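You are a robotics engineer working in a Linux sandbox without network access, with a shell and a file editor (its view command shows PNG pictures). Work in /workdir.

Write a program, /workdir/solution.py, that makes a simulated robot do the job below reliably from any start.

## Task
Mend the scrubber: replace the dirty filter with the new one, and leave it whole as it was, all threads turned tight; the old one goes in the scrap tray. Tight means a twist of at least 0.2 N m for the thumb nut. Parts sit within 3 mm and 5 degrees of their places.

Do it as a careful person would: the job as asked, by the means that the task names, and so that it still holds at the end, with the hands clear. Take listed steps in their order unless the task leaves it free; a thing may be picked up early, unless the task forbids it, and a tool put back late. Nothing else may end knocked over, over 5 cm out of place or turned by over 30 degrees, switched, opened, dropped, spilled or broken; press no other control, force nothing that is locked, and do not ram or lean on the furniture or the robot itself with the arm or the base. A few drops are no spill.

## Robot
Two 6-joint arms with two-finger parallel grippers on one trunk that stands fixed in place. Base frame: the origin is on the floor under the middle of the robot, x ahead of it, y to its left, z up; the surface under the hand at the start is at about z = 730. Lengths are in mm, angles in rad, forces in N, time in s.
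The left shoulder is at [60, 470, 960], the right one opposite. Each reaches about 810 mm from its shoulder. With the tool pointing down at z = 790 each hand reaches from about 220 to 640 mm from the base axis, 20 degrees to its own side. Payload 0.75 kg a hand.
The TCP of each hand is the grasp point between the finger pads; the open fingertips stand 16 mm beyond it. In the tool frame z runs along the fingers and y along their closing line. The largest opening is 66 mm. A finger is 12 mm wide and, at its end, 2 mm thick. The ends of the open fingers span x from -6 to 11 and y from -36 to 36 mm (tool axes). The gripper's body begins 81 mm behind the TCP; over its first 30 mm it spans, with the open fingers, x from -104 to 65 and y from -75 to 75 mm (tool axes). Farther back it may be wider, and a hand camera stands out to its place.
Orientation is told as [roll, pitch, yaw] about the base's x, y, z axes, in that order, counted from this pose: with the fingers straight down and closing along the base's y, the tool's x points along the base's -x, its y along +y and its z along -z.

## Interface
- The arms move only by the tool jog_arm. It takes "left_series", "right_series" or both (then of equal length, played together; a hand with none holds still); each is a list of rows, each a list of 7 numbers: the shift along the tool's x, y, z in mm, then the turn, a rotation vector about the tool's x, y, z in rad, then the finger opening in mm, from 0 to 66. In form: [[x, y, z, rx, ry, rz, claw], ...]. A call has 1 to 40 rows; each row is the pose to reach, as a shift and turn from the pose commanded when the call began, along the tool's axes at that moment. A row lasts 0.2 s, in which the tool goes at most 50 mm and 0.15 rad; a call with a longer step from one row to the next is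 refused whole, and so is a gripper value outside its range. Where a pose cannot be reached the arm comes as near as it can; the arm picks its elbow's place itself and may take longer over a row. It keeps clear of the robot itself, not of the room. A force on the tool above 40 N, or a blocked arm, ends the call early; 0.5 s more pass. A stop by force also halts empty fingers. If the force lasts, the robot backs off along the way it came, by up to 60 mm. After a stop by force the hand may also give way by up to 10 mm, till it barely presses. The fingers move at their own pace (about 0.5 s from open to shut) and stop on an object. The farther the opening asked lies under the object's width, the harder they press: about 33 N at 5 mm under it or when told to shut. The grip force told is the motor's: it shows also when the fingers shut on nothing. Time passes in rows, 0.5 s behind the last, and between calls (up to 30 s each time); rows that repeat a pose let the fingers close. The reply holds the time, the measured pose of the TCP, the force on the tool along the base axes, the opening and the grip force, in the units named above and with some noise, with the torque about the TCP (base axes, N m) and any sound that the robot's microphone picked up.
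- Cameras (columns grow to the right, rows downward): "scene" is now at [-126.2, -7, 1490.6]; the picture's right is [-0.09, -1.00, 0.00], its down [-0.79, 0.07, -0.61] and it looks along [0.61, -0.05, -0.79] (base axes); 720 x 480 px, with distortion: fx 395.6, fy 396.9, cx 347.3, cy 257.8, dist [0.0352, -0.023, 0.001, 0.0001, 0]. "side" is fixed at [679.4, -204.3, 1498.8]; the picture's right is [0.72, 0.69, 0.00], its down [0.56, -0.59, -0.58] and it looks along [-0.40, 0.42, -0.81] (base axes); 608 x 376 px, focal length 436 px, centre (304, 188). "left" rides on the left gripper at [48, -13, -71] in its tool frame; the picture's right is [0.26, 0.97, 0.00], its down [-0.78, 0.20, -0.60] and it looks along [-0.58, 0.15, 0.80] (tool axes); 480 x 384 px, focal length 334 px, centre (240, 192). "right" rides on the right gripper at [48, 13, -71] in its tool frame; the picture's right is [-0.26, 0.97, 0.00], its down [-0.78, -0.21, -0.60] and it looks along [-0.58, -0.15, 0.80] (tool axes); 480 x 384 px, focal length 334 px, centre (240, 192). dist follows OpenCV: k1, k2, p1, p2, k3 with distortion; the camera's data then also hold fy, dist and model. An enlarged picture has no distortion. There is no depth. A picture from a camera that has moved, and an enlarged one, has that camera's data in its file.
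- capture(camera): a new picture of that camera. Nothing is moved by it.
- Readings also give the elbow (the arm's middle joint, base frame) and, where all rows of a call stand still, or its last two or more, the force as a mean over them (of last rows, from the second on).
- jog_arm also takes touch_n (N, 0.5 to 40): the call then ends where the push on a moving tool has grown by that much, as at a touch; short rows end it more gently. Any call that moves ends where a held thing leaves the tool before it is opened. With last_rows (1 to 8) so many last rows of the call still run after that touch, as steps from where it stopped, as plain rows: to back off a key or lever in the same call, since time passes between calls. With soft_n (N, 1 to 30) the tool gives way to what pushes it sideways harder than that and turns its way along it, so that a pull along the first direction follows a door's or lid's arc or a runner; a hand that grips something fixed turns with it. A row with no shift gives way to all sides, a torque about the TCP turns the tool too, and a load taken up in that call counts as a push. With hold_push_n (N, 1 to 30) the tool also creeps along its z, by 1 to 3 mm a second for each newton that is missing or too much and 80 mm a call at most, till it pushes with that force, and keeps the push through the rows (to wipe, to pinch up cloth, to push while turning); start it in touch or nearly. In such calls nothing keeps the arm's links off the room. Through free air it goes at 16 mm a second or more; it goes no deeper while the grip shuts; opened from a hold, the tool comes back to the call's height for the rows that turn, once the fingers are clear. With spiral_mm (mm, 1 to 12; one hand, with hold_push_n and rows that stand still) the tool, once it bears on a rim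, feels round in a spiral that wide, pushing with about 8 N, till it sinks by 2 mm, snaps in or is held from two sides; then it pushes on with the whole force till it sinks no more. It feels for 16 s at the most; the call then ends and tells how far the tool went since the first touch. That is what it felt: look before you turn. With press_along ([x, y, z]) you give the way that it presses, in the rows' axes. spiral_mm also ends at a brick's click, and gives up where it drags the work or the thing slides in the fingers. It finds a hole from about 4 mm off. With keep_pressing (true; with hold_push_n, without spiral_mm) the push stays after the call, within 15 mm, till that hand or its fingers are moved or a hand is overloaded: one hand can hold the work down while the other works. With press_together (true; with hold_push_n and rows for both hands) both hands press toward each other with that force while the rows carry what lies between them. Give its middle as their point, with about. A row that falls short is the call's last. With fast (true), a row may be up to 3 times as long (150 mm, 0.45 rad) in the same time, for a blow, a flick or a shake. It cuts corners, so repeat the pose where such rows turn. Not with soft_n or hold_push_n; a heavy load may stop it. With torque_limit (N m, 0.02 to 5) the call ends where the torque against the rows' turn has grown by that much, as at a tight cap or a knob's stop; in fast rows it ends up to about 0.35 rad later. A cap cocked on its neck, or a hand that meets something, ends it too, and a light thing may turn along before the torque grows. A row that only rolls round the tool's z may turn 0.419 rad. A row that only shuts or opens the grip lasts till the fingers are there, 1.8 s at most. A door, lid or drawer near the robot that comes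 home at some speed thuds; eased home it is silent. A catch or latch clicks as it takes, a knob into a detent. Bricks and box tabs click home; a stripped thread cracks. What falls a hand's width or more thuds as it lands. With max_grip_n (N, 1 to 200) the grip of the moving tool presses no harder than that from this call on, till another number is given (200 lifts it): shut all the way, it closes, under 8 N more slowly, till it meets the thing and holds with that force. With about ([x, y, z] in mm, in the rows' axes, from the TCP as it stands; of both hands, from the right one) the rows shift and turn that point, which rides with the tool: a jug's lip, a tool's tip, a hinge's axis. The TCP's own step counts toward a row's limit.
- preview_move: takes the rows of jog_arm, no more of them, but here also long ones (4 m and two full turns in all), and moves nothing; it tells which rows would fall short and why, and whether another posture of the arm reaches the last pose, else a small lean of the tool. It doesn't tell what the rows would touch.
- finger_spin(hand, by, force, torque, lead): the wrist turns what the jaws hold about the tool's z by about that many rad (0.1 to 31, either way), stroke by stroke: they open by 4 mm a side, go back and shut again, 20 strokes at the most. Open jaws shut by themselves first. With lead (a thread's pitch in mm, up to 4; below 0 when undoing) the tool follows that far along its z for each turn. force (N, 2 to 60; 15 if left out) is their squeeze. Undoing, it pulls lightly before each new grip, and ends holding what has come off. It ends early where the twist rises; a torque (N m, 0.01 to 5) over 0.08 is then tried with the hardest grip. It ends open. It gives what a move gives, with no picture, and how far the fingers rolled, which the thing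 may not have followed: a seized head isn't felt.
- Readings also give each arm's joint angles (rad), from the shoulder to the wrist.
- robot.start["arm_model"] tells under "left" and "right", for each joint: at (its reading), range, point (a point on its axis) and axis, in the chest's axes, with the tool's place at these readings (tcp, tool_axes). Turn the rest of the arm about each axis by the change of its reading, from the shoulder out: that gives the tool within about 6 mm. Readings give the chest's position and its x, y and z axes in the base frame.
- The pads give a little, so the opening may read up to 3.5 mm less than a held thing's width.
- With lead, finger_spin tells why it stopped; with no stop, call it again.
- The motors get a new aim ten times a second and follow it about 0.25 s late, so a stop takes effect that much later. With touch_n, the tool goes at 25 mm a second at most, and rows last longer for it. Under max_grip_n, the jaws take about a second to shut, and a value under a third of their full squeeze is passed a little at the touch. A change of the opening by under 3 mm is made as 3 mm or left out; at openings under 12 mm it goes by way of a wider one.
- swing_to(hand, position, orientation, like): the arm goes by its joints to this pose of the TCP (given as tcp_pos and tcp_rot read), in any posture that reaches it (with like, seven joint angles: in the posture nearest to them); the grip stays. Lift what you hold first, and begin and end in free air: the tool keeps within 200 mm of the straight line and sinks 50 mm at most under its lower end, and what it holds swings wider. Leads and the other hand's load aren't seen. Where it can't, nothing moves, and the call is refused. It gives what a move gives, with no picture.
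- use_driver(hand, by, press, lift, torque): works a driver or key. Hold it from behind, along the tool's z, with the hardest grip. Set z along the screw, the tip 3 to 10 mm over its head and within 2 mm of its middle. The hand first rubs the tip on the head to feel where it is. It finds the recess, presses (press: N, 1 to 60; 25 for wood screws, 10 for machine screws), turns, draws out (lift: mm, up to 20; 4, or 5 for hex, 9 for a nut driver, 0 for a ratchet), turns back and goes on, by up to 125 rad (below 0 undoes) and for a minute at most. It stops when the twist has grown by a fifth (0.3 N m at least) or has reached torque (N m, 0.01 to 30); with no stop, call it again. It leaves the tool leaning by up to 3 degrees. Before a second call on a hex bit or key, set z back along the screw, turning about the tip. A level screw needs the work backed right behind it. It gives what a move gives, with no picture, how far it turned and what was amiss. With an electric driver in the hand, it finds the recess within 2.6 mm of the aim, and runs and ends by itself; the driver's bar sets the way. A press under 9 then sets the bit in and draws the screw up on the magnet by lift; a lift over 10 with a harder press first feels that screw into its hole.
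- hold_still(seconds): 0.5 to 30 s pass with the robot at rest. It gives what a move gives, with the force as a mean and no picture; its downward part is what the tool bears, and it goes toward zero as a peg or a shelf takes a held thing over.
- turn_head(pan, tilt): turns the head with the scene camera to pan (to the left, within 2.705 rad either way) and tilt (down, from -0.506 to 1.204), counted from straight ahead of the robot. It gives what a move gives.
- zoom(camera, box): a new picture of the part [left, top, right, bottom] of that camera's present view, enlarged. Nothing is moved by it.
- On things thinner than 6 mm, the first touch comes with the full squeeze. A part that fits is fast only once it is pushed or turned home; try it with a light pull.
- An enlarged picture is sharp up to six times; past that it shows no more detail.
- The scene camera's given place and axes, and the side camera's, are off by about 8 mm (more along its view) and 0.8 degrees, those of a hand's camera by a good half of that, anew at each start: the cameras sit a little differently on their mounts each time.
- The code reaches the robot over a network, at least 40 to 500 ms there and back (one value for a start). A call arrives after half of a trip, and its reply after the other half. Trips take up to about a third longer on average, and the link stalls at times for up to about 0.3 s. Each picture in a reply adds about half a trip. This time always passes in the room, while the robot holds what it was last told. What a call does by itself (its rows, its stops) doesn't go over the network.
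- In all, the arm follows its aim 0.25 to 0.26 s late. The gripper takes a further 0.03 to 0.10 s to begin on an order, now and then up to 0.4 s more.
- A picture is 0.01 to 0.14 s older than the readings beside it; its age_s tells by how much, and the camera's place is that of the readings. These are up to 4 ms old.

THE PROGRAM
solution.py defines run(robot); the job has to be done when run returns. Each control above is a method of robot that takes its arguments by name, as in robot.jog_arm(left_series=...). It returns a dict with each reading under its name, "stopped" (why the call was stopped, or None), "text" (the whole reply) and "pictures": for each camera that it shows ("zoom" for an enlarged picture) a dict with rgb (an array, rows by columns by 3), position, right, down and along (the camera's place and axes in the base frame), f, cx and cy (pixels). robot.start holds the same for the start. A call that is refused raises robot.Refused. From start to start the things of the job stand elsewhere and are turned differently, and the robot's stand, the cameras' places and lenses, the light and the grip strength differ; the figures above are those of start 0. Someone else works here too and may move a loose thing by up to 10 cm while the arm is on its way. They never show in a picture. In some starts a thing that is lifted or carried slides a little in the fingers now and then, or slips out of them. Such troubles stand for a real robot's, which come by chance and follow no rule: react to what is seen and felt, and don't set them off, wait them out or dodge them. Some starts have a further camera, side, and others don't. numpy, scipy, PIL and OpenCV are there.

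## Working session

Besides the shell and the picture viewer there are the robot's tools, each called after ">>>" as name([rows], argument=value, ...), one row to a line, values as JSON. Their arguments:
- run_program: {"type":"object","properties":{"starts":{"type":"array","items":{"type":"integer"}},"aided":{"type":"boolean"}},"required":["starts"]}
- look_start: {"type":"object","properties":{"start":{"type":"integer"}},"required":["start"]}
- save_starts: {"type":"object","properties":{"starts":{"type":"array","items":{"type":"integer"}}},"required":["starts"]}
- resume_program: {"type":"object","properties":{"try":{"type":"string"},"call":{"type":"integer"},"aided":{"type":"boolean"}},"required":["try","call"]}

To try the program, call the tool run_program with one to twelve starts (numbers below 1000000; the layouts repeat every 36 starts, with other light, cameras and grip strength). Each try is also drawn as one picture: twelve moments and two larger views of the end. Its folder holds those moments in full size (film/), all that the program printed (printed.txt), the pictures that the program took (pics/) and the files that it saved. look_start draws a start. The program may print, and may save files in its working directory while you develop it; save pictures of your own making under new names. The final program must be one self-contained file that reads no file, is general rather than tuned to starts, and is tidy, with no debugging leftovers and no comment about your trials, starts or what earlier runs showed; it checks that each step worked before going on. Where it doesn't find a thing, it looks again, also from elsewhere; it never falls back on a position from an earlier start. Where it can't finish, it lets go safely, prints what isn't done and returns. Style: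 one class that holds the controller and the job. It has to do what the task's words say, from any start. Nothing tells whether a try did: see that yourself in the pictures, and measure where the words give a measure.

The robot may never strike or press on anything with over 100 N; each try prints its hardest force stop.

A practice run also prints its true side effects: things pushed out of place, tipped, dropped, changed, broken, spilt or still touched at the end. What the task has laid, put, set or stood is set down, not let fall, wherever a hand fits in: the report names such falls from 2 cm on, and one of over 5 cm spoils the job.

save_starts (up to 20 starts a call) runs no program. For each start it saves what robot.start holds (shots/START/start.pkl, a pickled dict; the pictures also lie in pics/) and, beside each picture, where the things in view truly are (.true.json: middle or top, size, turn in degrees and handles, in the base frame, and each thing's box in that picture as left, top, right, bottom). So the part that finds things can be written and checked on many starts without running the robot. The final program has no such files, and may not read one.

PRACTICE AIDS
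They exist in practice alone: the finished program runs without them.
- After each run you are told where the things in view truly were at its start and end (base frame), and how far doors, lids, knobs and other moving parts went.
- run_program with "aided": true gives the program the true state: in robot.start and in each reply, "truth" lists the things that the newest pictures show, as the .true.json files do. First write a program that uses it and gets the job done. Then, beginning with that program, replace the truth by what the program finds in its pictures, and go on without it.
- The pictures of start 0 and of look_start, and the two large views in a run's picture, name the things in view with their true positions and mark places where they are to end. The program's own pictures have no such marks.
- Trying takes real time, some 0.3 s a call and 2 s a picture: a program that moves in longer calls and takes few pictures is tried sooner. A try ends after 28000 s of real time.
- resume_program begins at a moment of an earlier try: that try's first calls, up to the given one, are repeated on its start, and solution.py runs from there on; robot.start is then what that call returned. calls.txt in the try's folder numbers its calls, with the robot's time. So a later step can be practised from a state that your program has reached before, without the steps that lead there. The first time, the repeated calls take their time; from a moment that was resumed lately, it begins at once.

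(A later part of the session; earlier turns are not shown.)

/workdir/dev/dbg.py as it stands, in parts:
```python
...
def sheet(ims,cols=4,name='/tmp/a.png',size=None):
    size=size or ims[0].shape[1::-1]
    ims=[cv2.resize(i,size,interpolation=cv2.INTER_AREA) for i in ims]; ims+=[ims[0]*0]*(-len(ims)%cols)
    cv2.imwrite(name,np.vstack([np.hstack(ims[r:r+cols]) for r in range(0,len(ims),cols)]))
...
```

```bash
cd /workdir/dev; cat ctl.py
```

```text
JOINTS = [0, 1, 3, 4, 5, 6]
PLAY = np.array([2.5, 20, 5, 2.5, 4, 3]) * 1e-3
DEAD = np.array([0.6, 1.5, 2.0, 1.5, 1.5, 2.5]) * 1e-3
BEND = 0.28
TIP = 16.3
BOARD = 24


def finger_corners(gap, side, back):
    """The four corners of a finger's cross section, so far behind its tip (tool frame)."""
    inner, outer = gap / 2 + 0.092 * back, gap / 2 + 2.2 + 0.42 * back
    return np.array([(x, side * y, TIP - back) for x in (-1.64 - 0.343 * back, 8.08 + 0.206 * back) for y in (inner, outer)])


def finger_edges(gap):
    """The fingers' outline as their camera sees it, with the background on the left of each tangent."""
    rows = []
    for side in (-1, 1):
        tip = finger_corners(gap, side, 0)
        for a, b, n in ((finger_corners(gap, side, 32)[0], tip[0], 20), (tip[0], tip[2], 10), (tip[3], finger_corners(gap, side, 16)[3], 16)):
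            rows += [[*(a + (b - a) * t), *(side * (b - a) / np.linalg.norm(b - a))] for t in np.linspace(0.12, 0.9, n)]
    return np.array(rows)


def camera_mount(picture, told, gap):
    """How a hand's camera truly sits on its mount, found from the outline of the black fingers."""
    edges = finger_edges(gap)
    grey = np.sqrt(picture['rgb'].astype(np.float32).max(2))
    dark = dict(picture, rgb=np.repeat(np.clip(grey, 0, 10.5)[..., None] * 24, 3, 2))
    rng, best, spread = np.random.default_rng(0), np.zeros((1, 3)), np.array([4.5, 3.5, 5.0])
    for blur in (10, 7, 5, 3.5, 2.5, 1.5):
        soft = cv2.GaussianBlur(dark['rgb'][..., 0], (0, 0), blur / 1.5)
        offsets = best[rng.integers(len(best), size=2500)] + rng.normal(size=(2500, 3)) * (spread if blur == 10 else blur / 5)
        points = (edges[:, :3] - told[:3, 3] - offsets[:, None]) @ told[:3, :3]
        uv = pixels(picture, points)
        along = pixels(picture, points + 0.1 * edges[:, 3:] @ told[:3, :3]) - uv
        normal = along[..., ::-1] * (1, -1) / np.linalg.norm(along, axis=2, keepdims=True) * blur
        a, b = (cv2.remap(soft, (uv + k * normal).astype(np.float32), None, cv2.INTER_LINEAR, borderMode=cv2.BORDER_REPLICATE) for k in (-1, 1))
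        best = offsets[np.argsort(-(b - a).mean(1))[:40]]
    guess = inv(frame(told[:3, :3], told[:3, 3] + best[0]))
    return inv(refine(dark, guess, edges, guess, np.repeat([5, 0.006], 3), (4, 3, 2, 2)).pose)


class Job:
    def __init__(self, robot):
        self.robot, self.reply = robot, robot.start
        self.things = catalogue()
        arm_doubts = [0.02, 0.04, 0.06, 0.06, 0.06, 0.08, 0.4, 0.4, 0.4, 0.005, 0.005, 0.005]
        self.state = np.r_[np.zeros(24), 739.0, np.zeros(3 * len(self.things))]
        self.doubt = np.diag(np.r_[arm_doubts, arm_doubts, 3.0, np.ones(3 * len(self.things))] ** 2)
        self.left, self.right = self.arm_from_model('left', 1, 0), self.arm_from_model('right', -1, 12)
        self.layers, self.nuts_on, self.held = ['old', 'cartridge', 'fan'], [-STUD, STUD], None

    # The arms

    def arm_from_model(self, hand, side, index):
        model, chest = self.reply['arm_model'][hand], np.array(self.reply['chest position'])
        axes, at = np.array(model['axis'])[JOINTS], np.array(model['at'])[JOINTS]
        points = np.array(model['point'])[JOINTS] + chest
        upper, fore = points[2] - points[1], points[4] - points[2]
        told = np.array([[0.256 * side, -0.776, -0.577], [0.967, 0.2055 * side, 0.153 * side], [0, -0.597, 0.803]])
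        told = frame(Rotation.from_matrix(told).as_matrix(), (48, -12.8 * side, -71))
        return SimpleNamespace(
            hand=hand, side=side, index=index, at=at, q=at.copy(), aim=at.copy(), gap=66.0, points=points,
            limits=np.array(model['range'])[JOINTS], axes=axes / np.linalg.norm(axes, axis=1)[:, None],
            home=frame(Rotation.from_matrix(np.array(model['tool_axes']).T).as_matrix(), model['tcp'] + chest),
            straight=at[2] - np.arccos(upper @ fore / np.linalg.norm(upper) / np.linalg.norm(fore)),
            told_mount=told, mount=camera_mount(self.reply['pictures'][hand], told, self.reply[hand + '_finger_gap']))

    def call(self, name, **arguments):
        reply = getattr(self.robot, name)(**arguments)
        if 'left_tcp_pos' in reply:
            self.reply = reply
            for arm in (self.left, self.right):
                turned = Rotation.from_euler('xyz', self.read(arm, 'tcp_rot')).as_matrix()
                arm.q = self.joints_for(arm, frame(turned, self.read(arm, 'tcp_pos')) @ hanging(0),
                                        np.array(self.read(arm, 'joint angles'))[JOINTS], 0.001)
        return reply

    def read(self, arm, name):
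        return self.reply[f'{arm.hand}_{name}']

    def joints_for(self, arm, read, angles, doubt):
        """Joint angles made finer by the tool's pose that was read with them."""
        pose, slope = self.forward(arm, angles)
        weight = np.repeat([1 / 0.2, 1 / 0.001], 3)
        slope = slope * weight[:, None]
        return angles + np.linalg.solve(slope.T @ slope + np.eye(6) / doubt ** 2, slope.T @ (misfit(read, pose) * weight))

    def forward(self, arm, q):
        """The tool's pose at these joint angles, and its slope with each of them."""
        chain, lines = np.eye(4), []
        for point, axis, rotation in zip(arm.points, arm.axes, turn(arm.axes * (q - arm.at)[:, None])):
            lines.append((apply(chain, point), chain[:3, :3] @ axis))
            chain = chain @ frame(rotation, point - rotation @ point)
        pose = chain @ arm.home
        points, axes = np.array(lines).transpose(1, 0, 2)
        return pose, np.c_[np.cross(axes, pose[:3, 3] - points), axes].T

    def bias(self, arm):
        return self.state[arm.index:arm.index + 6]

    def tool(self, arm, q=None):
        """Where the tool truly is at these joint readings."""
        return self.forward(arm, (arm.q if q is None else q) + self.bias(arm))[0]

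    def inverse(self, arm, goal, q):
        """Joint readings near q that bring the tool to the goal; where the arm is too short, the tool leans outward."""
        weight, bias = np.repeat([1.0, 20.0], 3), self.bias(arm)
        low, high = arm.limits[:, 0] + 0.08, arm.limits[:, 1] - 0.08
        low[2], low[5], high[5] = arm.straight + BEND + max(-bias[2], 0), -9, 9
        for _ in range(60):
            pose, slope = self.forward(arm, q + bias)
            error, slope = misfit(goal, pose) * weight, slope * weight[:, None]
            step = np.linalg.solve(slope.T @ slope + np.eye(6) * 0.1, slope.T @ error)
            blocked = ((q < low + 1e-6) & (step < 0)) | ((q > high - 1e-6) & (step > 0))
            if blocked.any():
                slope = slope * ~blocked
                step = np.linalg.solve(slope.T @ slope + np.eye(6) * 0.1, slope.T @ error)
            last, q = q, np.clip(q + step * min(1, 0.3 / (abs(step).max() + 1e-9)), low, high)
            if abs(q - last).max() < 2e-5:
                break
        return q

    def posture(self, arm, goal):
        """Joint readings for a goal anywhere over the table."""
        way = goal[:2, 3] - arm.points[0, :2]
        first = arm.home[:2, 3] - arm.points[0, :2]
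        swing = np.arctan2(way[1], way[0]) - np.arctan2(first[1], first[0])
        q = arm.at + np.r_[swing * arm.axes[0, 2], 0, 0, 0, 0, (yaw_of(goal) - yaw_of(arm.home) - swing) * arm.axes[5, 2]]
        q[5] = wrapped(q[5])
        q = self.inverse(arm, goal, q)
        q[5] = np.clip(wrapped(q[5]), *(arm.limits[5] * 0.98))
        return q

    def play_rows(self, arm, aims, **options):
        """Sends aims (poses from the present command), split where they are too far apart for a row."""
        poses = [np.eye(4)]
        for aim in aims:
            start, way = poses[-1], misfit(aim, poses[-1])
            longest = 0.14 if way[:5] @ way[:5] > 1e-12 else 0.41
            count = int(max(np.linalg.norm(way[:3]) / 45, np.linalg.norm(way[3:]) / longest)) + 1
            poses += [nudged(start, way * (i + 1) / count) for i in range(count)]
        for i in range(0, len(poses) - 1, 40):
            part = [inv(poses[i]) @ pose for pose in poses[i + 1:i + 41]]
            rows = np.round([[*p[:3, 3], *turn_of(p[:3, :3]), arm.gap] for p in part], 4).tolist()
            if self.call('jog_arm', **{arm.hand + '_series': rows}, **options)['stopped']:
                arm.aim = arm.q.copy()
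                return False
        return True

    def drive(self, arm, path, pressing=False, **options):
        """Runs through joint readings; each joint is led by the play of its friction so that it keeps to them."""
        before, mark, lead, aims = arm.q, arm.q, arm.aim - arm.q, []
        origin = inv(self.forward(arm, arm.aim)[0])
        for q in path:
            moved = abs(q - mark) > DEAD
            lead, mark = np.where(moved, np.sign(q - mark) * PLAY, lead), np.where(moved, q, mark)
            aims.append(origin @ self.forward(arm, q + lead)[0])
        if not self.play_rows(arm, aims + aims[-1:], **options):
            return False
        arm.aim = path[-1] + lead
        if not pressing:
            slid = np.sign(lead) * (arm.q - before) > 0.003
            arm.aim = arm.q + np.clip(np.where(slid, lead, arm.aim - arm.q), -PLAY, PLAY)
        return True

    def move(self, arm, *goals, pace=22.0, **options):
        """Takes the tool along straight lines through the goals, at so many mm a row."""
        path = [arm.q]
        for goal in goals:
            first, last = path[-1], self.posture(arm, goal)
            start, end = self.tool(arm, first)[:3, 3], self.tool(arm, last)[:3, 3]
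            count = int(max(np.linalg.norm(end - start) / pace, abs(last - first).max() / 0.12)) + 1
            for t in np.arange(1, count + 1) / count:
                q = first + t * (last - first)
                path.append(self.inverse(arm, frame(self.tool(arm, q)[:3, :3], start + t * (end - start)), q))
            path.append(last)
        return self.drive(arm, path[1:-1], **options)

    def travel(self, arm, goal):
        """Goes to the goal over the top of all that stands on the board."""
        tool, safe = self.tool(arm), self.state[BOARD] + 130
        if np.linalg.norm(goal[:2, 3] - tool[:2, 3]) < 20 and abs(self.posture(arm, goal)[5] - arm.q[5]) < 0.3:
            return self.move(arm, goal)
        up, over = ([shift(z=safe - pose[2, 3]) @ pose] if pose[2, 3] < safe - 6 else [] for pose in (tool, goal))
        return self.move(arm, *up, *over, goal)

    def settle(self, arm, goal, across=0.8, height=1.5, yaw=0.008, lean=0.02, tries=10):
        """Brings the tool to the goal, at the last with the lighter joints alone; tells whether it got there."""
        goal = self.tool(arm, self.posture(arm, goal))
        for _ in range(tries):
            pose, slope = self.forward(arm, arm.q + self.bias(arm))
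            off = misfit(goal, pose)
            if np.linalg.norm(off[:3]) > 12 or np.hypot(*off[3:5]) > lean or abs(off[5]) > 0.1:
                self.move(arm, goal, pace=8)
            elif np.hypot(*off[:2]) > across or abs(off[2]) > height or abs(off[5]) > yaw:
                lift = abs(off[2]) > height
                weight = np.array([3, 3, 3 * lift, 60, 60, 200])
                slope = slope * weight[:, None] * [1, lift, 0, 1, 1, 1]
                step = np.linalg.solve(slope.T @ slope + np.eye(6) * 400, slope.T @ (off * weight))
                self.drive(arm, [arm.q + step * 0.4, arm.q + step * 0.8])
            else:
                return True
        return False

    def grip(self, arm, gap, **options):
        arm.gap = gap
        self.play_rows(arm, [np.eye(4)], **options)
        return self.read(arm, 'finger_gap')

    def roll(self, arm, to, gap, pace=0.4, **options):
        """Sets the fingers, then turns the last joint alone to this reading; tells whether it got there."""
        by, first = to - arm.q[5], [np.eye(4)] * (gap != arm.gap)
        count = int(abs(by) / pace) + 1
        arm.gap = gap
        done = self.play_rows(arm, first + [level(-by * (i + 1) / count) for i in range(count)], **options)
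        arm.aim[5] = arm.q[5]
        return done

    # The eyes

    def snap(self, arm):
        """A picture of a hand's camera, with the joint readings at it and the fingers masked."""
        picture = dict(self.call('capture', camera=arm.hand)['pictures'][arm.hand])
        picture['q'] = self.joints_for(arm, camera_of(picture) @ inv(arm.told_mount), arm.q, 0.002)
        mask = np.zeros(picture['rgb'].shape[:2], np.uint8)
        for side in (-1, 1):
            corners = np.vstack([finger_corners(self.read(arm, 'finger_gap'), side, back) for back in (0, 60)])
            cv2.fillConvexPoly(mask, cv2.convexHull(pixels(picture, apply(inv(arm.mount), corners)).astype(np.int32)), 1)
        picture['mask'] = cv2.dilate(mask, np.ones((7, 7), np.uint8)) > 0
        return picture

    def mount(self, arm, state=None):
        return nudged(arm.mount, (self.state if state is None else state)[arm.index + 6:arm.index + 12])

    def eye(self, arm, picture, state=None):
        state = self.state if state is None else state
        return self.forward(arm, picture['q'] + state[arm.index:arm.index + 6])[0] @ self.mount(arm, state)

    def place_of(self, thing, state=None):
        state = self.state if state is None else state
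        x, y, yaw = state[thing.index:thing.index + 3]
        return level(yaw, (x, y, state[BOARD] + thing.seat))

    def note(self, thing, pose, doubt):
        """Takes this as the thing's place, known to so many mm."""
        own = slice(thing.index, thing.index + 3)
        self.state[own] = *pose[:2, 3], yaw_of(pose)
        self.doubt[own, :] = self.doubt[:, own] = 0
        self.doubt[own, own] = np.diag([doubt, doubt, doubt / 100]) ** 2

    def look(self, arm, thing, picture=None):
        """Finds a thing that stands level near its noted place, and learns the arm's errors from the sight."""
        picture = picture or self.snap(arm)
        drift = np.zeros(len(self.state))
        drift[arm.index:arm.index + 6], drift[thing.index:thing.index + 3] = 0.0006, (0.5, 0.5, 0.004)
        self.doubt += np.diag(drift ** 2)
        own = np.r_[arm.index:arm.index + 12, BOARD, thing.index:thing.index + 3]

        def expected(state):
            return inv(self.eye(arm, picture, state)) @ self.place_of(thing, state)

        def slopes(state):
            slope, pose = np.zeros((6, len(state))), expected(state)
            slope[:, own] = np.array([misfit(expected(state + 1e-4 * unit), pose) for unit in np.eye(len(state))[own]]).T / 1e-4
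            return slope

        guess, slope = expected(self.state), slopes(self.state)
        axes = np.kron(np.eye(2), guess[:3, :3])
        spread = np.sqrt(np.diag(axes.T @ slope @ self.doubt @ slope.T @ axes)) + np.repeat([1.5, 0.008], 3)
        fit = locate(picture, guess, self.shape_of(thing), spread)
        if fit.share < thing.share:
            return False
        noise = 4 * inv(fit.firmness + np.eye(6) * 1e-3) + np.diag(np.repeat([0.3, 0.003], 3) ** 2)
        state = self.state
        for _ in range(3):
            slope = slopes(state)
            error, weight = misfit(fit.pose, expected(state)) + slope @ (state - self.state), inv(slope @ self.doubt @ slope.T + noise)
            gain = self.doubt @ slope.T @ weight
            state = self.state + gain @ error
        self.surprise = error @ weight @ error
        if self.surprise > 80:
            return False
        self.state, self.doubt = state, self.doubt - gain @ slope @ self.doubt
        return True

    def in_hand(self, arm, thing, guess, picture=None):
        """The pose of the held thing in the tool's frame, or None."""
        picture = picture or self.snap(arm)
        fit = locate(picture, inv(self.mount(arm)) @ guess, thing.shape, thing.slack)
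        return self.mount(arm) @ fit.pose if fit.share > thing.share else None

    def shape_of(self, thing):
        if thing.name != 'scrubber':
            return thing.shape
        solids, marks, z = list(thing.shape['solids']), thing.shape['marks'], thing.height
        for name in self.layers:
            layer = self.things[name]
            solids += [(*s[:4], s[4] + z, s[5] + z) for s in layer.shape['solids']]
            marks, z = [(*m[:4], m[4] + z) for m in layer.shape['marks'] if m[0] == 0], z + layer.height
        for x in (-STUD, STUD):
            if x in self.nuts_on:
                nut = self.things['near nut'].shape
                solids += [(x, *s[1:4], s[4] + z, s[5] + z) for s in nut['solids']]
                marks += [(x, *m[1:4], m[4] + z) for m in nut['marks']]
            else:
                solids.append((x, 3, 3, 3, z, STUD_TOP - 1))
        return dict(solids=solids, marks=marks)
```

```bash
cd /workdir/dev; cat job.py devmain.py e6.py dbg.py col.py
```

```text
    # The job

    def grasp_for(self, thing, pose, yaw=0.0):
        """The tool's pose that grips the thing at this pose."""
        return pose @ shift(z=thing.height - thing.depth + TIP) @ hanging(yaw) @ shift(x=-3 if thing.width > 30 else -0.4)

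    def stack_top(self):
        return self.things['scrubber'].height + sum(self.things[name].height for name in self.layers)

    def on_stack(self, x=0.0, z=0.0):
        return self.place_of(self.things['scrubber']) @ shift(x, 0, self.stack_top() + z)

    def rolled(self, arm, pose, reading):
        """The tool's pose turned about its own axis so that the last joint has this reading."""
        return pose @ level(self.posture(arm, pose)[5] - reading)

    def view(self, arm, thing, yaw, back, height):
        place = self.place_of(thing)[:3, 3]
        self.travel(arm, hanging(yaw, place + (-back * np.cos(yaw), -back * np.sin(yaw), height)))
        return self.look(arm, thing)

    def calibrate(self):
        for yaw, back, height in ((0.9, 30, 190), (-0.6, 30, 150), (-2.2, 30, 140)):
            self.view(self.left, self.things['scrubber'], yaw, back, height)

    def nut_rise(self, nut, x, guess, picture):
        """How far the nut stands over the fan on its stud, or None."""
        seat = inv(self.eye(self.left, picture)) @ self.on_stack(x)
        fit = locate(picture, seat @ shift(z=guess), nut.shape, (0.8, 0.8, 2.5, 0.01, 0.01, 0.001))
        return (inv(seat) @ fit.pose)[2, 3] if fit.share > nut.share else None

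    def over_nut(self, nut, x, rise, reading):
        return self.rolled(self.left, self.grasp_for(nut, self.on_stack(x, rise)), reading) 

    def undo_nut(self, nut, x):
        arm, scrubber = self.left, self.things['scrubber']
        arm.gap = 40
        self.travel(arm, self.over_nut(nut, x, 30, -2.75))
        self.settle(arm, self.over_nut(nut, x, 14, -2.75), 2, 3)
        self.look(arm, scrubber)
        self.nuts_on.remove(x)
        self.settle(arm, self.over_nut(nut, x, 0, -2.75), 1, 2)
        rise = 0
        for stroke in range(8):
            if stroke:
                self.roll(arm, -2.75, 40)
                rise = self.nut_rise(nut, x, rise + 0.87, self.snap(arm))
                self.settle(arm, self.over_nut(nut, x, rise, -2.75), 1.5, 2.5, 0.1, 0.03)
            self.roll(arm, 2.75, 0)
        self.move(arm, shift(z=10) @ self.tool(arm), pace=3)
        self.held = self.in_hand(arm, nut, inv(self.grasp_for(nut, np.eye(4))))
        self.look(arm, scrubber)

    def lower(self, arm, goal, touch=6, pace=1.5):
        """Goes down toward the goal; tells whether something was touched on the way."""
        return not self.move(arm, goal, pace=pace, pressing=True, touch_n=touch)

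    def set_down(self, arm, thing, place):
        goal = place @ inv(self.held)
        self.travel(arm, shift(z=25) @ goal)
        self.settle(arm, shift(z=8) @ goal, 2, 4, 0.03)
        self.lower(arm, shift(z=-6) @ goal)
        self.note(thing, self.tool(arm) @ self.held, 2)
        self.let_go(arm, thing)

    def let_go(self, arm, thing):
        self.grip(arm, min(thing.width + 14, 66))
        self.held = None
        self.move(arm, shift(z=30) @ self.tool(arm), pace=8)

    def pick(self, arm, thing, yaw):
        arm.gap = min(thing.width + 15, 66)
        self.travel(arm, shift(z=50) @ self.grasp_for(thing, self.place_of(thing), yaw))
        self.look(arm, thing)
        self.settle(arm, shift(z=20) @ self.grasp_for(thing, self.place_of(thing), yaw), 2, 4, 0.03)
        self.look(arm, thing)
        self.settle(arm, self.grasp_for(thing, self.place_of(thing), yaw), 1.2, 2, 0.02)
        self.grip(arm, 0)
        guess = inv(self.tool(arm)) @ self.place_of(thing)
        self.move(arm, shift(z=20) @ self.tool(arm), pace=6)
        self.held = self.in_hand(arm, thing, guess)

    def take_off(self, part):
        arm, scrubber = self.left, self.things['scrubber']
        arm.gap = 66

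        def grasp(z):
            return self.grasp_for(part, self.on_stack(z=z - part.height))

        over = STUD_TOP - self.stack_top() + 25
        self.travel(arm, grasp(over + 15))
        self.look(arm, scrubber)
        self.settle(arm, grasp(20), 1.5, 4, 0.02)
        self.look(arm, scrubber)
        self.settle(arm, grasp(0), 1.0, 2)
        self.grip(arm, 0)
        self.layers.pop()
        self.held = inv(self.tool(arm)) @ self.on_stack()
        self.held = self.in_hand(arm, part, self.held)
        clear = STUD_TOP - self.stack_top() + 6
        while (rise := (inv(self.on_stack()) @ self.tool(arm) @ self.held)[2, 3]) < clear:
            self.move(arm, self.on_stack(z=rise + 14) @ inv(self.held), pace=3)
        self.held = self.in_hand(arm, part, self.held)

    def put_on(self, part):
        arm, scrubber = self.left, self.things['scrubber']
        tips = STUD_TOP - self.stack_top()

        def goal(z):
            return self.on_stack(z=z) @ inv(self.held)

        def height():
            return (inv(self.on_stack()) @ self.tool(arm) @ self.held)[2, 3]

        self.travel(arm, goal(tips + 25))
        self.held = self.in_hand(arm, part, self.held)
        for attempt in range(3):
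            self.settle(arm, goal(tips + 5), 0.6, 2.5, 0.006, 0.015)
            self.lower(arm, goal(tips - 8))
            self.snap(arm)
            if height() < tips - 3:
                break
        for _ in range(8):
            if height() < 1.5:
                break
            self.lower(arm, goal(max(height() - 20, -5)), 10, 2.5)
        self.layers.append(part.name)
        self.let_go(arm, part)
        self.look(arm, scrubber)

    def do_up_nut(self, nut, x):
        arm, scrubber = self.left, self.things['scrubber']

        def goal(z):
            tool = self.over_nut(nut, x, z, 2.75)
            return shift(*(self.on_stack(x, z)[:3, 3] - (tool @ self.held)[:3, 3])) @ tool

        self.travel(arm, goal(35))
        self.settle(arm, goal(14), 1.5, 3)
        picture = self.snap(arm)
        self.held = self.in_hand(arm, nut, self.held, picture)
        self.look(arm, scrubber, picture)
        self.settle(arm, goal(12), 0.6, 2.5)
        self.lower(arm, goal(2))
        self.snap(arm)
        rise = 6
        for stroke in range(12):
            if not self.roll(arm, -2.75, 0, torque_limit=0.12, max_grip_n=12):
                break
            self.snap(arm)
            self.roll(arm, 2.75, 40)
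            rise = self.nut_rise(nut, x, rise - 0.87, self.snap(arm))
            self.settle(arm, self.over_nut(nut, x, rise, 2.75), 1.5, 2.5, 0.1, 0.03)
        self.snap(arm)
        self.roll(arm, 1.0, 40, max_grip_n=200)
        self.settle(arm, self.over_nut(nut, x, 0, 1.0), 1.0, 2.5, 0.1, 0.03)
        self.grip(arm, 0)
        for step in range(25):
            by = 0.03
            self.play_rows(arm, [level(by / 2), level(by), level(by), level(by), level(by)])
            if self.read(arm, 'moment')[2] > 0.35:
                break
        arm.aim[5] = arm.q[5]
        self.nuts_on.append(x)
        self.let_go(arm, nut)
        self.look(arm, scrubber)


import pickle, os, time
np.set_printoptions(precision=1, suppress=True, linewidth=200)
NAMES = {'scrubber': 'air scrubber base', 'tray': 'scrap tray', 'fan': 'scrubber fan', 'cartridge': 'carbon cartridge', 'old': 'dirty filter', 'new': 'filter', 'near nut': 'thumb nut', 'far nut': 'thumb nut'}
LOG, TRUTH, COUNT, LASTFIT, SHOWN = [], {}, [0], [None], {}
_locate = locate
def locate(picture, guess, shape, spread):
    fit = _locate(picture, guess, shape, spread)
    LASTFIT[0] = fit; fit.off = misfit(inv(guess) @ fit.pose, np.eye(4)) * [1, 1, 1, 57.3, 57.3, 57.3]; fit.id = len([1 for l in LOG if l[0] == 'fit'])
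    LOG.append(('fit', dict(fit=vars(fit), guess=guess, shape=shape, spread=spread, call=COUNT[0], pic={k: v for k, v in picture.items() if k not in ('soft', 'field')}), {}))
    return fit
def fs():
    f = LASTFIT[0]; return '#%d %.2f %s' % (f.id, f.share, f.off)
class Dev(Job):
    depth = 0
    def say(self, *a): print('%d t%.0f' % (COUNT[0], self.reply['time']), *a)
    def call(self, name, **arguments):
        reply = super().call(name, **arguments); COUNT[0] += 1
        LOG.append((name, arguments, {k: v for k, v in reply.items() if k != 'pictures' or name == 'zoom'}))
        if reply.get('stopped'): self.say('STOP', name, reply['stopped'][:90])
        if reply.get('truth'): self.truths(reply['truth'])
        return reply
    def truths(self, truth):
        TRUTH.update({t['name']: t for t in truth}); out = []
        for n in set(NAMES.values()):
            now = [(*map(int, t['centre']), int(t['yaw']), t['tilt']) for t in truth if t['name'] == n]
            if now and not set(now) <= set(SHOWN.get(n, [])): out.append('%s %s' % (n.split()[-1] if n != 'dirty filter' else 'dirty', ' '.join(','.join(map(str, v)) for v in now))); SHOWN[n] = (SHOWN.get(n, []) + now)[-2:] if n == 'thumb nut' and len(now) == 1 else now
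        if out and COUNT[0]: self.say('   TRUE', '; '.join(out))
    def look(self, arm, thing, *a, **k):
        self.surprise = -1; r = super().look(arm, thing, *a, **k)
        self.say('look', thing.name, r, fs(), 's%.0f' % self.surprise, self.place_of(thing)[:3, 3], '%.1f' % np.degrees(yaw_of(self.place_of(thing))), np.round(self.bias(arm) * 1e3).astype(int)); return r
    def in_hand(self, arm, thing, *a, **k):
        r = super().in_hand(arm, thing, *a, **k)
        self.say('in_hand', thing.name, fs(), None if r is None else (r[:3, 3], r[:3, 2] * 57.3)); return r
    def nut_rise(self, *a, **k):
        r = super().nut_rise(*a, **k); self.say('rise', r if r is None else round(r, 2), fs()); return r
    def settle(self, arm, goal, *a, **k):
        n = COUNT[0]; self.depth += 1; r = super().settle(arm, goal, *a, **k); self.depth -= 1
        o = misfit(goal, self.tool(arm))
        if COUNT[0] > n: self.say('settle', COUNT[0] - n, r, o * [1, 1, 1, 57.3, 57.3, 57.3])
        return r
    def move(self, arm, *goals, **k):
        r = super().move(arm, *goals, **k)
        if not self.depth and k.get('pace', 22) < 7: self.say('move', 'press' * k.get('pressing', 0), self.tool(arm)[:3, 3], misfit(goals[-1], self.tool(arm)) * [1, 1, 1, 57.3, 57.3, 57.3], self.read(arm, 'wrist_force'))
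        return r
    def play_rows(self, arm, aims, **k):
        r = super().play_rows(arm, aims, **k)
        if all(abs(a[:3, 3]).max() < 1e-9 for a in aims) and arm.gap < 20: self.say('roll', 'J7 %.3f' % arm.q[5], 'gap', self.read(arm, 'finger_gap'), self.read(arm, 'grasp_force'), 'F', self.read(arm, 'wrist_force'), 'M', self.read(arm, 'moment'), self.tool(arm)[:3, 3])
        return r
    def step(self, name):
        print('=====', name, 'call', COUNT[0])
        pickle.dump((COUNT[0], {k: v for k, v in vars(self).items() if k not in ('robot', 'things')}, {n: t.seat for n, t in self.things.items()}), open('ck_%s.pkl' % name.replace(' ', '_'), 'wb'))
def dev_start(robot, resume):
    if not resume:
        j = Dev(robot); j.truths(robot.start.get('truth', [])); return j
    j = Dev.__new__(Dev); COUNT[0], d, seats = pickle.load(open(resume, 'rb')); vars(j).update(d); j.robot = robot; j.things = catalogue()
    for n, s in seats.items(): j.things[n].seat = s
    return j
RESUME, FIRST, LAST = '/workdir/runs/010_start0/ck_4.pkl', 4, 9
def run(robot):
    j = dev_start(robot, RESUME); T = j.things; L = j.left
    def park(dx, dy, yaw):
        p = j.place_of(T['scrubber'])[:3, 3]; return level(yaw, p + (dx, dy, 0))
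    def start():
        for n in ('scrubber', 'tray', 'new'):
            t = TRUTH[NAMES[n]]; j.note(T[n], level(np.radians(t['yaw']), t['centre']), 8)
        j.move(j.right, hanging(0, [330, -300, 1000])); j.calibrate()
    def nut_off(n, x, dx):
        j.undo_nut(T[n], x); j.held = j.held @ level(-yaw_of(hanging(0) @ j.held)); j.set_down(L, T[n], park(dx, 35, 0)); j.look(L, T[n])
    def part_off(n, dy):
        j.take_off(T[n]); j.set_down(L, T[n], park(-110, dy, 0)); j.look(L, T[n])
    def old_off():
        j.view(L, T['tray'], -1.57, 30, 140); j.take_off(T['old']); T['old'].seat = 4
        j.set_down(L, T['old'], j.place_of(T['tray']) @ shift(z=4)); j.look(L, T['old'])
    def part_on(n):
        j.view(L, T['scrubber'], -1.57, 30, 140)
        yaw = min((0, np.pi), key=lambda y: abs(j.posture(L, j.grasp_for(T[n], j.place_of(T[n]), y))[5]))
        j.pick(L, T[n], yaw); j.put_on(T[n])
    def nut_on(n, x):
        j.note(T[n], level(0, j.place_of(T[n])[:3, 3]), 3); j.pick(L, T[n], 0); j.do_up_nut(T[n], x)
    steps = [start, lambda: nut_off('near nut', -STUD, -135), lambda: nut_off('far nut', STUD, -85), lambda: part_off('fan', 180), lambda: part_off('cartridge', 100), old_off,
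             lambda: part_on('new'), lambda: part_on('cartridge'), lambda: part_on('fan'), lambda: nut_on('near nut', -STUD), lambda: nut_on('far nut', STUD)]
    try:
        for i in range(FIRST, LAST + 1):
            j.step(str(i)); steps[i]()
        j.step(str(LAST + 1))
    finally: pickle.dump(LOG, open('log.pkl', 'wb'))
from lib import *
import pickle,glob
np.set_printoptions(precision=2,suppress=True,linewidth=200)
def draw(p,pose,edges,good=None,sc=1,im=None,gam=0.7):
    if im is None: im=cv2.resize(np.uint8(255*(p['rgb'][...,::-1]/255.)**gam),None,fx=sc,fy=sc,interpolation=cv2.INTER_CUBIC)
    for i,q in enumerate(pixels(p,apply(pose,edges[:,:3]))):
        if abs(q).max()<5000: cv2.circle(im,tuple(int(v) for v in np.round((q+.5)*sc-.5)),1,(0,255,0) if good is None or len(good)!=len(edges) or good[i]>.5 else (255,0,255),-1)
    return im
def rectify(p,pose,z=0,s=8,a=56,b=36,gam=0.7):
    X,Y=np.meshgrid(np.arange(-a,a,1/s),np.arange(b,-b,-1/s))
    u=pixels(p,apply(pose,np.stack([X,Y,z+0*X],-1))).astype(np.float32)
    return np.uint8(255*(cv2.remap(np.ascontiguousarray(p['rgb'][...,::-1]),u,None,cv2.INTER_CUBIC)/255.)**gam)
def sheet(ims,cols=4,name='/tmp/a.png',size=None):
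    size=size or ims[0].shape[1::-1]
    ims=[cv2.resize(i,size,interpolation=cv2.INTER_AREA) for i in ims]; ims+=[ims[0]*0]*(-len(ims)%cols)
    cv2.imwrite(name,np.vstack([np.hstack(ims[r:r+cols]) for r in range(0,len(ims),cols)]))
def log(run): return pickle.load(open(glob.glob('/workdir/runs/%s*/log.pkl'%run)[0],'rb'))
def fits(run): return [l[1] for l in log(run) if l[0]=='fit']
def show(run,ids,cols=3,sc=1.3,name='/tmp/a.png'):
    F=fits(run); ims=[]
    for i in ids:
        f=F[i]; im=draw(f['pic'],f['fit']['pose'],f['fit']['edges'],f['fit']['good'],sc); cv2.putText(im,'#%d %.2f'%(i,f['fit']['share']),(5,20),0,.7,(0,255,255),2); ims.append(im)
    sheet(ims,cols,name)
if __name__=='__main__':
    import sys; ids=[int(a) for a in sys.argv[2:]]; show(sys.argv[1],ids,3 if len(ids)>4 else 2,1.2 if len(ids)>4 else 1.6)
from dbg import *
import json
def truth(s):
    out={}
    for c in ('scene','side'):
        t=json.load(open('../shots/%d/pics/000_%s.true.json'%(s,c)))
        for x in (t if isinstance(t,list) else t['things']): out[x['name']]=x
    return out
def undist(p):
    if 'dist' not in p: return p
    K=np.array([[p['f'],0,p['cx']-.5],[0,p['fy'],p['cy']-.5],[0,0,1]]); K2=K.copy(); K2[1,1]=p['f']
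    return dict(p,rgb=cv2.undistort(p['rgb'],K,np.array(p['dist']),None,K2))
if __name__=='__main__':
  ims=[]
  for s in range(0,36,2):
    st=pickle.load(open('../shots/%d/start.pkl'%s,'rb')); p=undist(st['pictures']['scene']); T=truth(s)
    c=T['air scrubber base']['centre']
    im=rectify(p,inv(camera_of(p))@level(-np.pi/2,(420,50,0)),750,0.55,350,220,1.0); ims.append(im)
  sheet(ims,4)
```

View /workdir/start0/pics/000_scene.png

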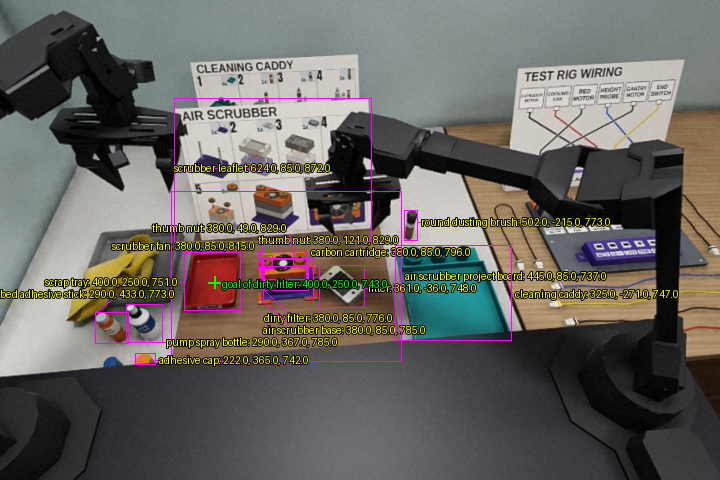

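View /workdir/start0/pics/000_side.png

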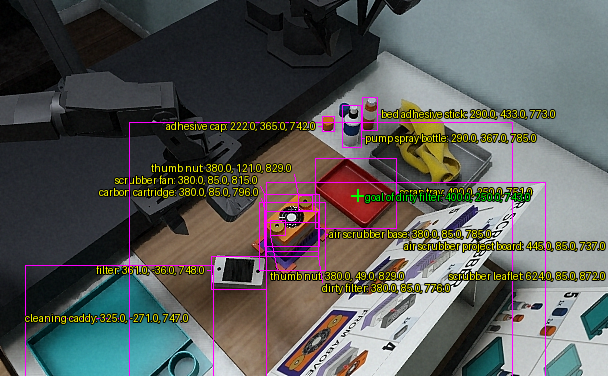

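```bash
cd /workdir/dev; ls ../runs; python col.py; cat ../shots/0/pics/000_side.true.json | python -c "
import json,sys
t=json.load(sys.stdin)
for x in (t if isinstance(t,list) else t['things']): print(x)"
```

```text
003_start0
004_start0
005_start3
006_start1
006_start3
007_start3
008_start3
009_start3
010_start0
011_start0
012_start0
{'name': 'filter', 'centre': [361.0, -36.0, 748.0], 'size': [92.0, 54.0, 18.0], 'yaw': -140.0, 'tilt': 0, 'foot_top_z': [739.0, 757.0], 'box': [211, 256, 266, 289]}
{'name': 'carbon cartridge', 'centre': [380.0, 85.0, 796.0], 'size': [92.0, 54.0, 22.0], 'yaw': -90.0, 'tilt': 0, 'foot_top_z': [785.0, 807.0], 'box': [265, 211, 318, 251]}
{'name': 'scrubber fan', 'centre': [380.0, 85.0, 815.0], 'size': [92.0, 54.0, 16.0], 'yaw': -90.0, 'tilt': 0, 'foot_top_z': [807.0, 823.0], 'box': [264, 194, 319, 246]}
{'name': 'thumb nut', 'centre': [380.0, 121.0, 829.0], 'size': [26.0, 26.0, 13.0], 'yaw': -90.0, 'tilt': 0, 'foot_top_z': [823.0, 836.0], 'box': [298, 195, 312, 210]}
{'name': 'thumb nut', 'centre': [380.0, 49.0, 829.0], 'size': [26.0, 26.0, 13.0], 'yaw': -90.0, 'tilt': 0, 'foot_top_z': [823.0, 836.0], 'box': [270, 220, 285, 235]}
{'name': 'dirty filter', 'centre': [380.0, 85.0, 776.0], 'size': [92.0, 54.0, 18.0], 'yaw': -90.0, 'tilt': 0, 'foot_top_z': [767.0, 785.0], 'box': [265, 222, 318, 256]}
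{'name': 'scrap', 'top': [400.0, 250.0, 743.0], 'size': [99.0, 134.0], 'yaw': -90.0}
{'name': 'air scrubber base', 'centre': [380.0, 85.0, 785.0], 'size': [112.0, 76.0, 92.0], 'yaw': -90.0, 'tilt': 0, 'foot_top_z': [739.0, 831.0], 'box': [259, 202, 325, 270]}
{'name': 'air scrubber project board', 'centre': [445.0, 85.0, 737.0], 'size': [464.0, 570.0, 15.0], 'yaw': -90.0, 'tilt': 0, 'foot_top_z': [730.0, 745.0], 'box': [129, 122, 512, 376]}
{'name': 'round dusting brush', 'centre': [502.0, -215.0, 773.0], 'size': [26.0, 26.0, 86.0], 'yaw': -90.0, 'tilt': 0, 'foot_top_z': [730.0, 816.0]}
{'name': 'cleaning caddy', 'centre': [325.0, -271.0, 747.0], 'size': [196.0, 250.0, 34.0], 'yaw': -90.0, 'tilt': 0, 'foot_top_z': [730.0, 764.0], 'box': [25, 265, 213, 376]}
{'name': 'scrubber leaflet', 'centre': [624.0, 85.0, 872.0], 'size': [420.0, 193.0, 265.0], 'yaw': -90.0, 'tilt': 0, 'foot_top_z': [739.0, 1004.0], 'box': [266, 182, 545, 376]}
{'name': 'pump spray bottle', 'centre': [290.0, 367.0, 785.0], 'size': [36.0, 36.0, 110.0], 'yaw': -90.0, 'tilt': 0, 'foot_top_z': [730.0, 840.0], 'box': [342, 105, 361, 147]}
{'name': 'scrap tray', 'centre': [400.0, 250.0, 751.0], 'size': [105.0, 140.0, 24.0], 'yaw': -90.0, 'tilt': 0, 'foot_top_z': [739.0, 763.0], 'box': [315, 158, 396, 228]}
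{'name': 'bed adhesive stick', 'centre': [290.0, 433.0, 773.0], 'size': [28.0, 28.0, 86.0], 'yaw': -90.0, 'tilt': 0, 'foot_top_z': [730.0, 816.0], 'box': [362, 97, 377, 130]}
{'name': 'adhesive cap', 'centre': [222.0, 365.0, 742.0], 'size': [29.0, 29.0, 24.0], 'yaw': -90.0, 'tilt': 0, 'foot_top_z': [730.0, 754.0], 'box': [322, 116, 334, 131]}
```

```bash
cd /workdir; ls runs/003_start0/pics | head -50; ls runs/011_start0/pics | wc -l; ls runs/010_start0/pics | wc -l; ls runs/004_start0/pics | head -30
```

```text
000_left.json
000_left.png
000_right.json
000_right.png
000_scene.json
000_scene.png
000_side.json
000_side.png
002_zoom.json
002_zoom.png
003_zoom.json
003_zoom.png
004_zoom.json
004_zoom.png
005_zoom.json
005_zoom.png
007_zoom.json
007_zoom.png
008_zoom.json
008_zoom.png
009_zoom.json
009_zoom.png
010_left.json
010_left.png
011_zoom.json
011_zoom.png
012_zoom.json
012_zoom.png
116
68
000_left.json
000_left.png
000_right.json
000_right.png
000_scene.json
000_scene.png
000_side.json
000_side.png
006_left.json
006_left.png
011_left.json
011_left.png
016_left.json
016_left.png
021_left.json
021_left.png
026_left.json
026_left.png
031_left.json
031_left.png
035_left.json
035_left.png
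040_left.json
040_left.png
045_left.json
045_left.png
050_left.json
050_left.png
055_left.json
055_left.png
```

View /tmp/a.png

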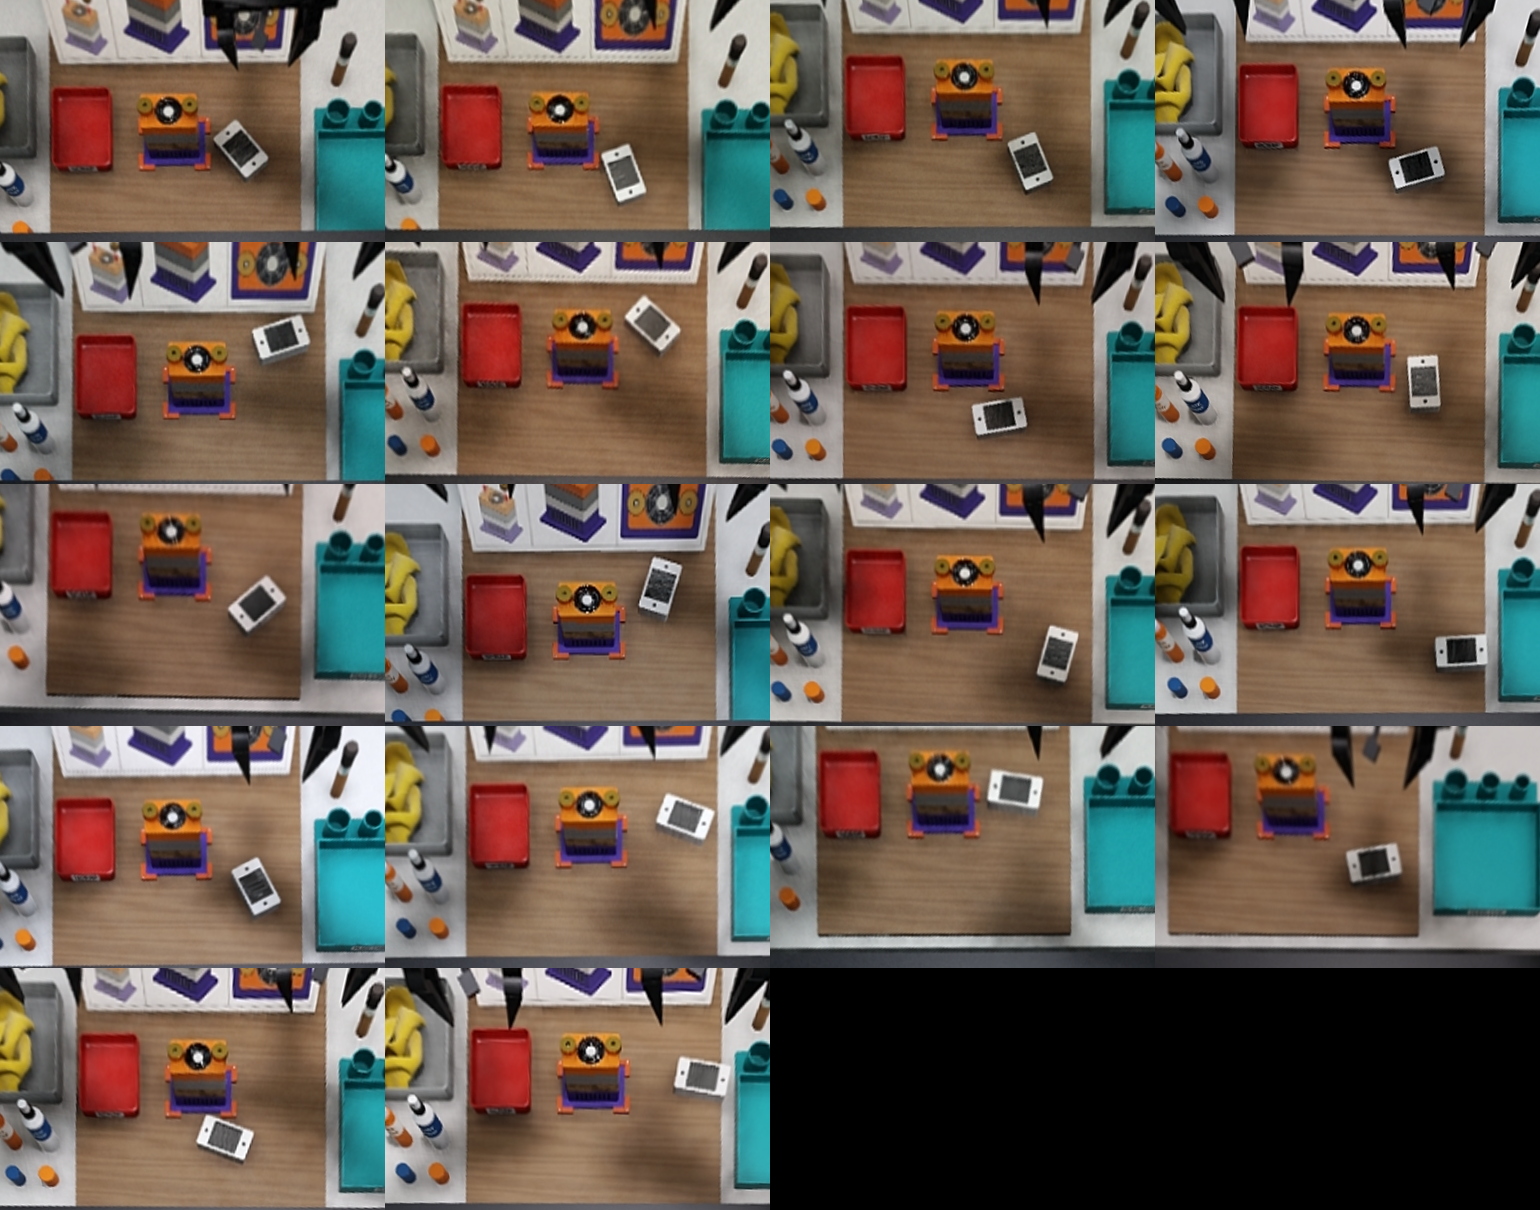

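```bash
cd /workdir/dev; python -c "
from dbg import *
ims=[cv2.imread('../runs/003_start0/pics/%s_zoom.png'%n) for n in ('002','003','004','005','007','008')]
print([i.shape for i in ims])
sheet(ims,3,size=(560,400))
"
```

```text
[(482, 720, 3), (482, 720, 3), (482, 720, 3), (482, 720, 3), (482, 720, 3), (482, 720, 3)]
```

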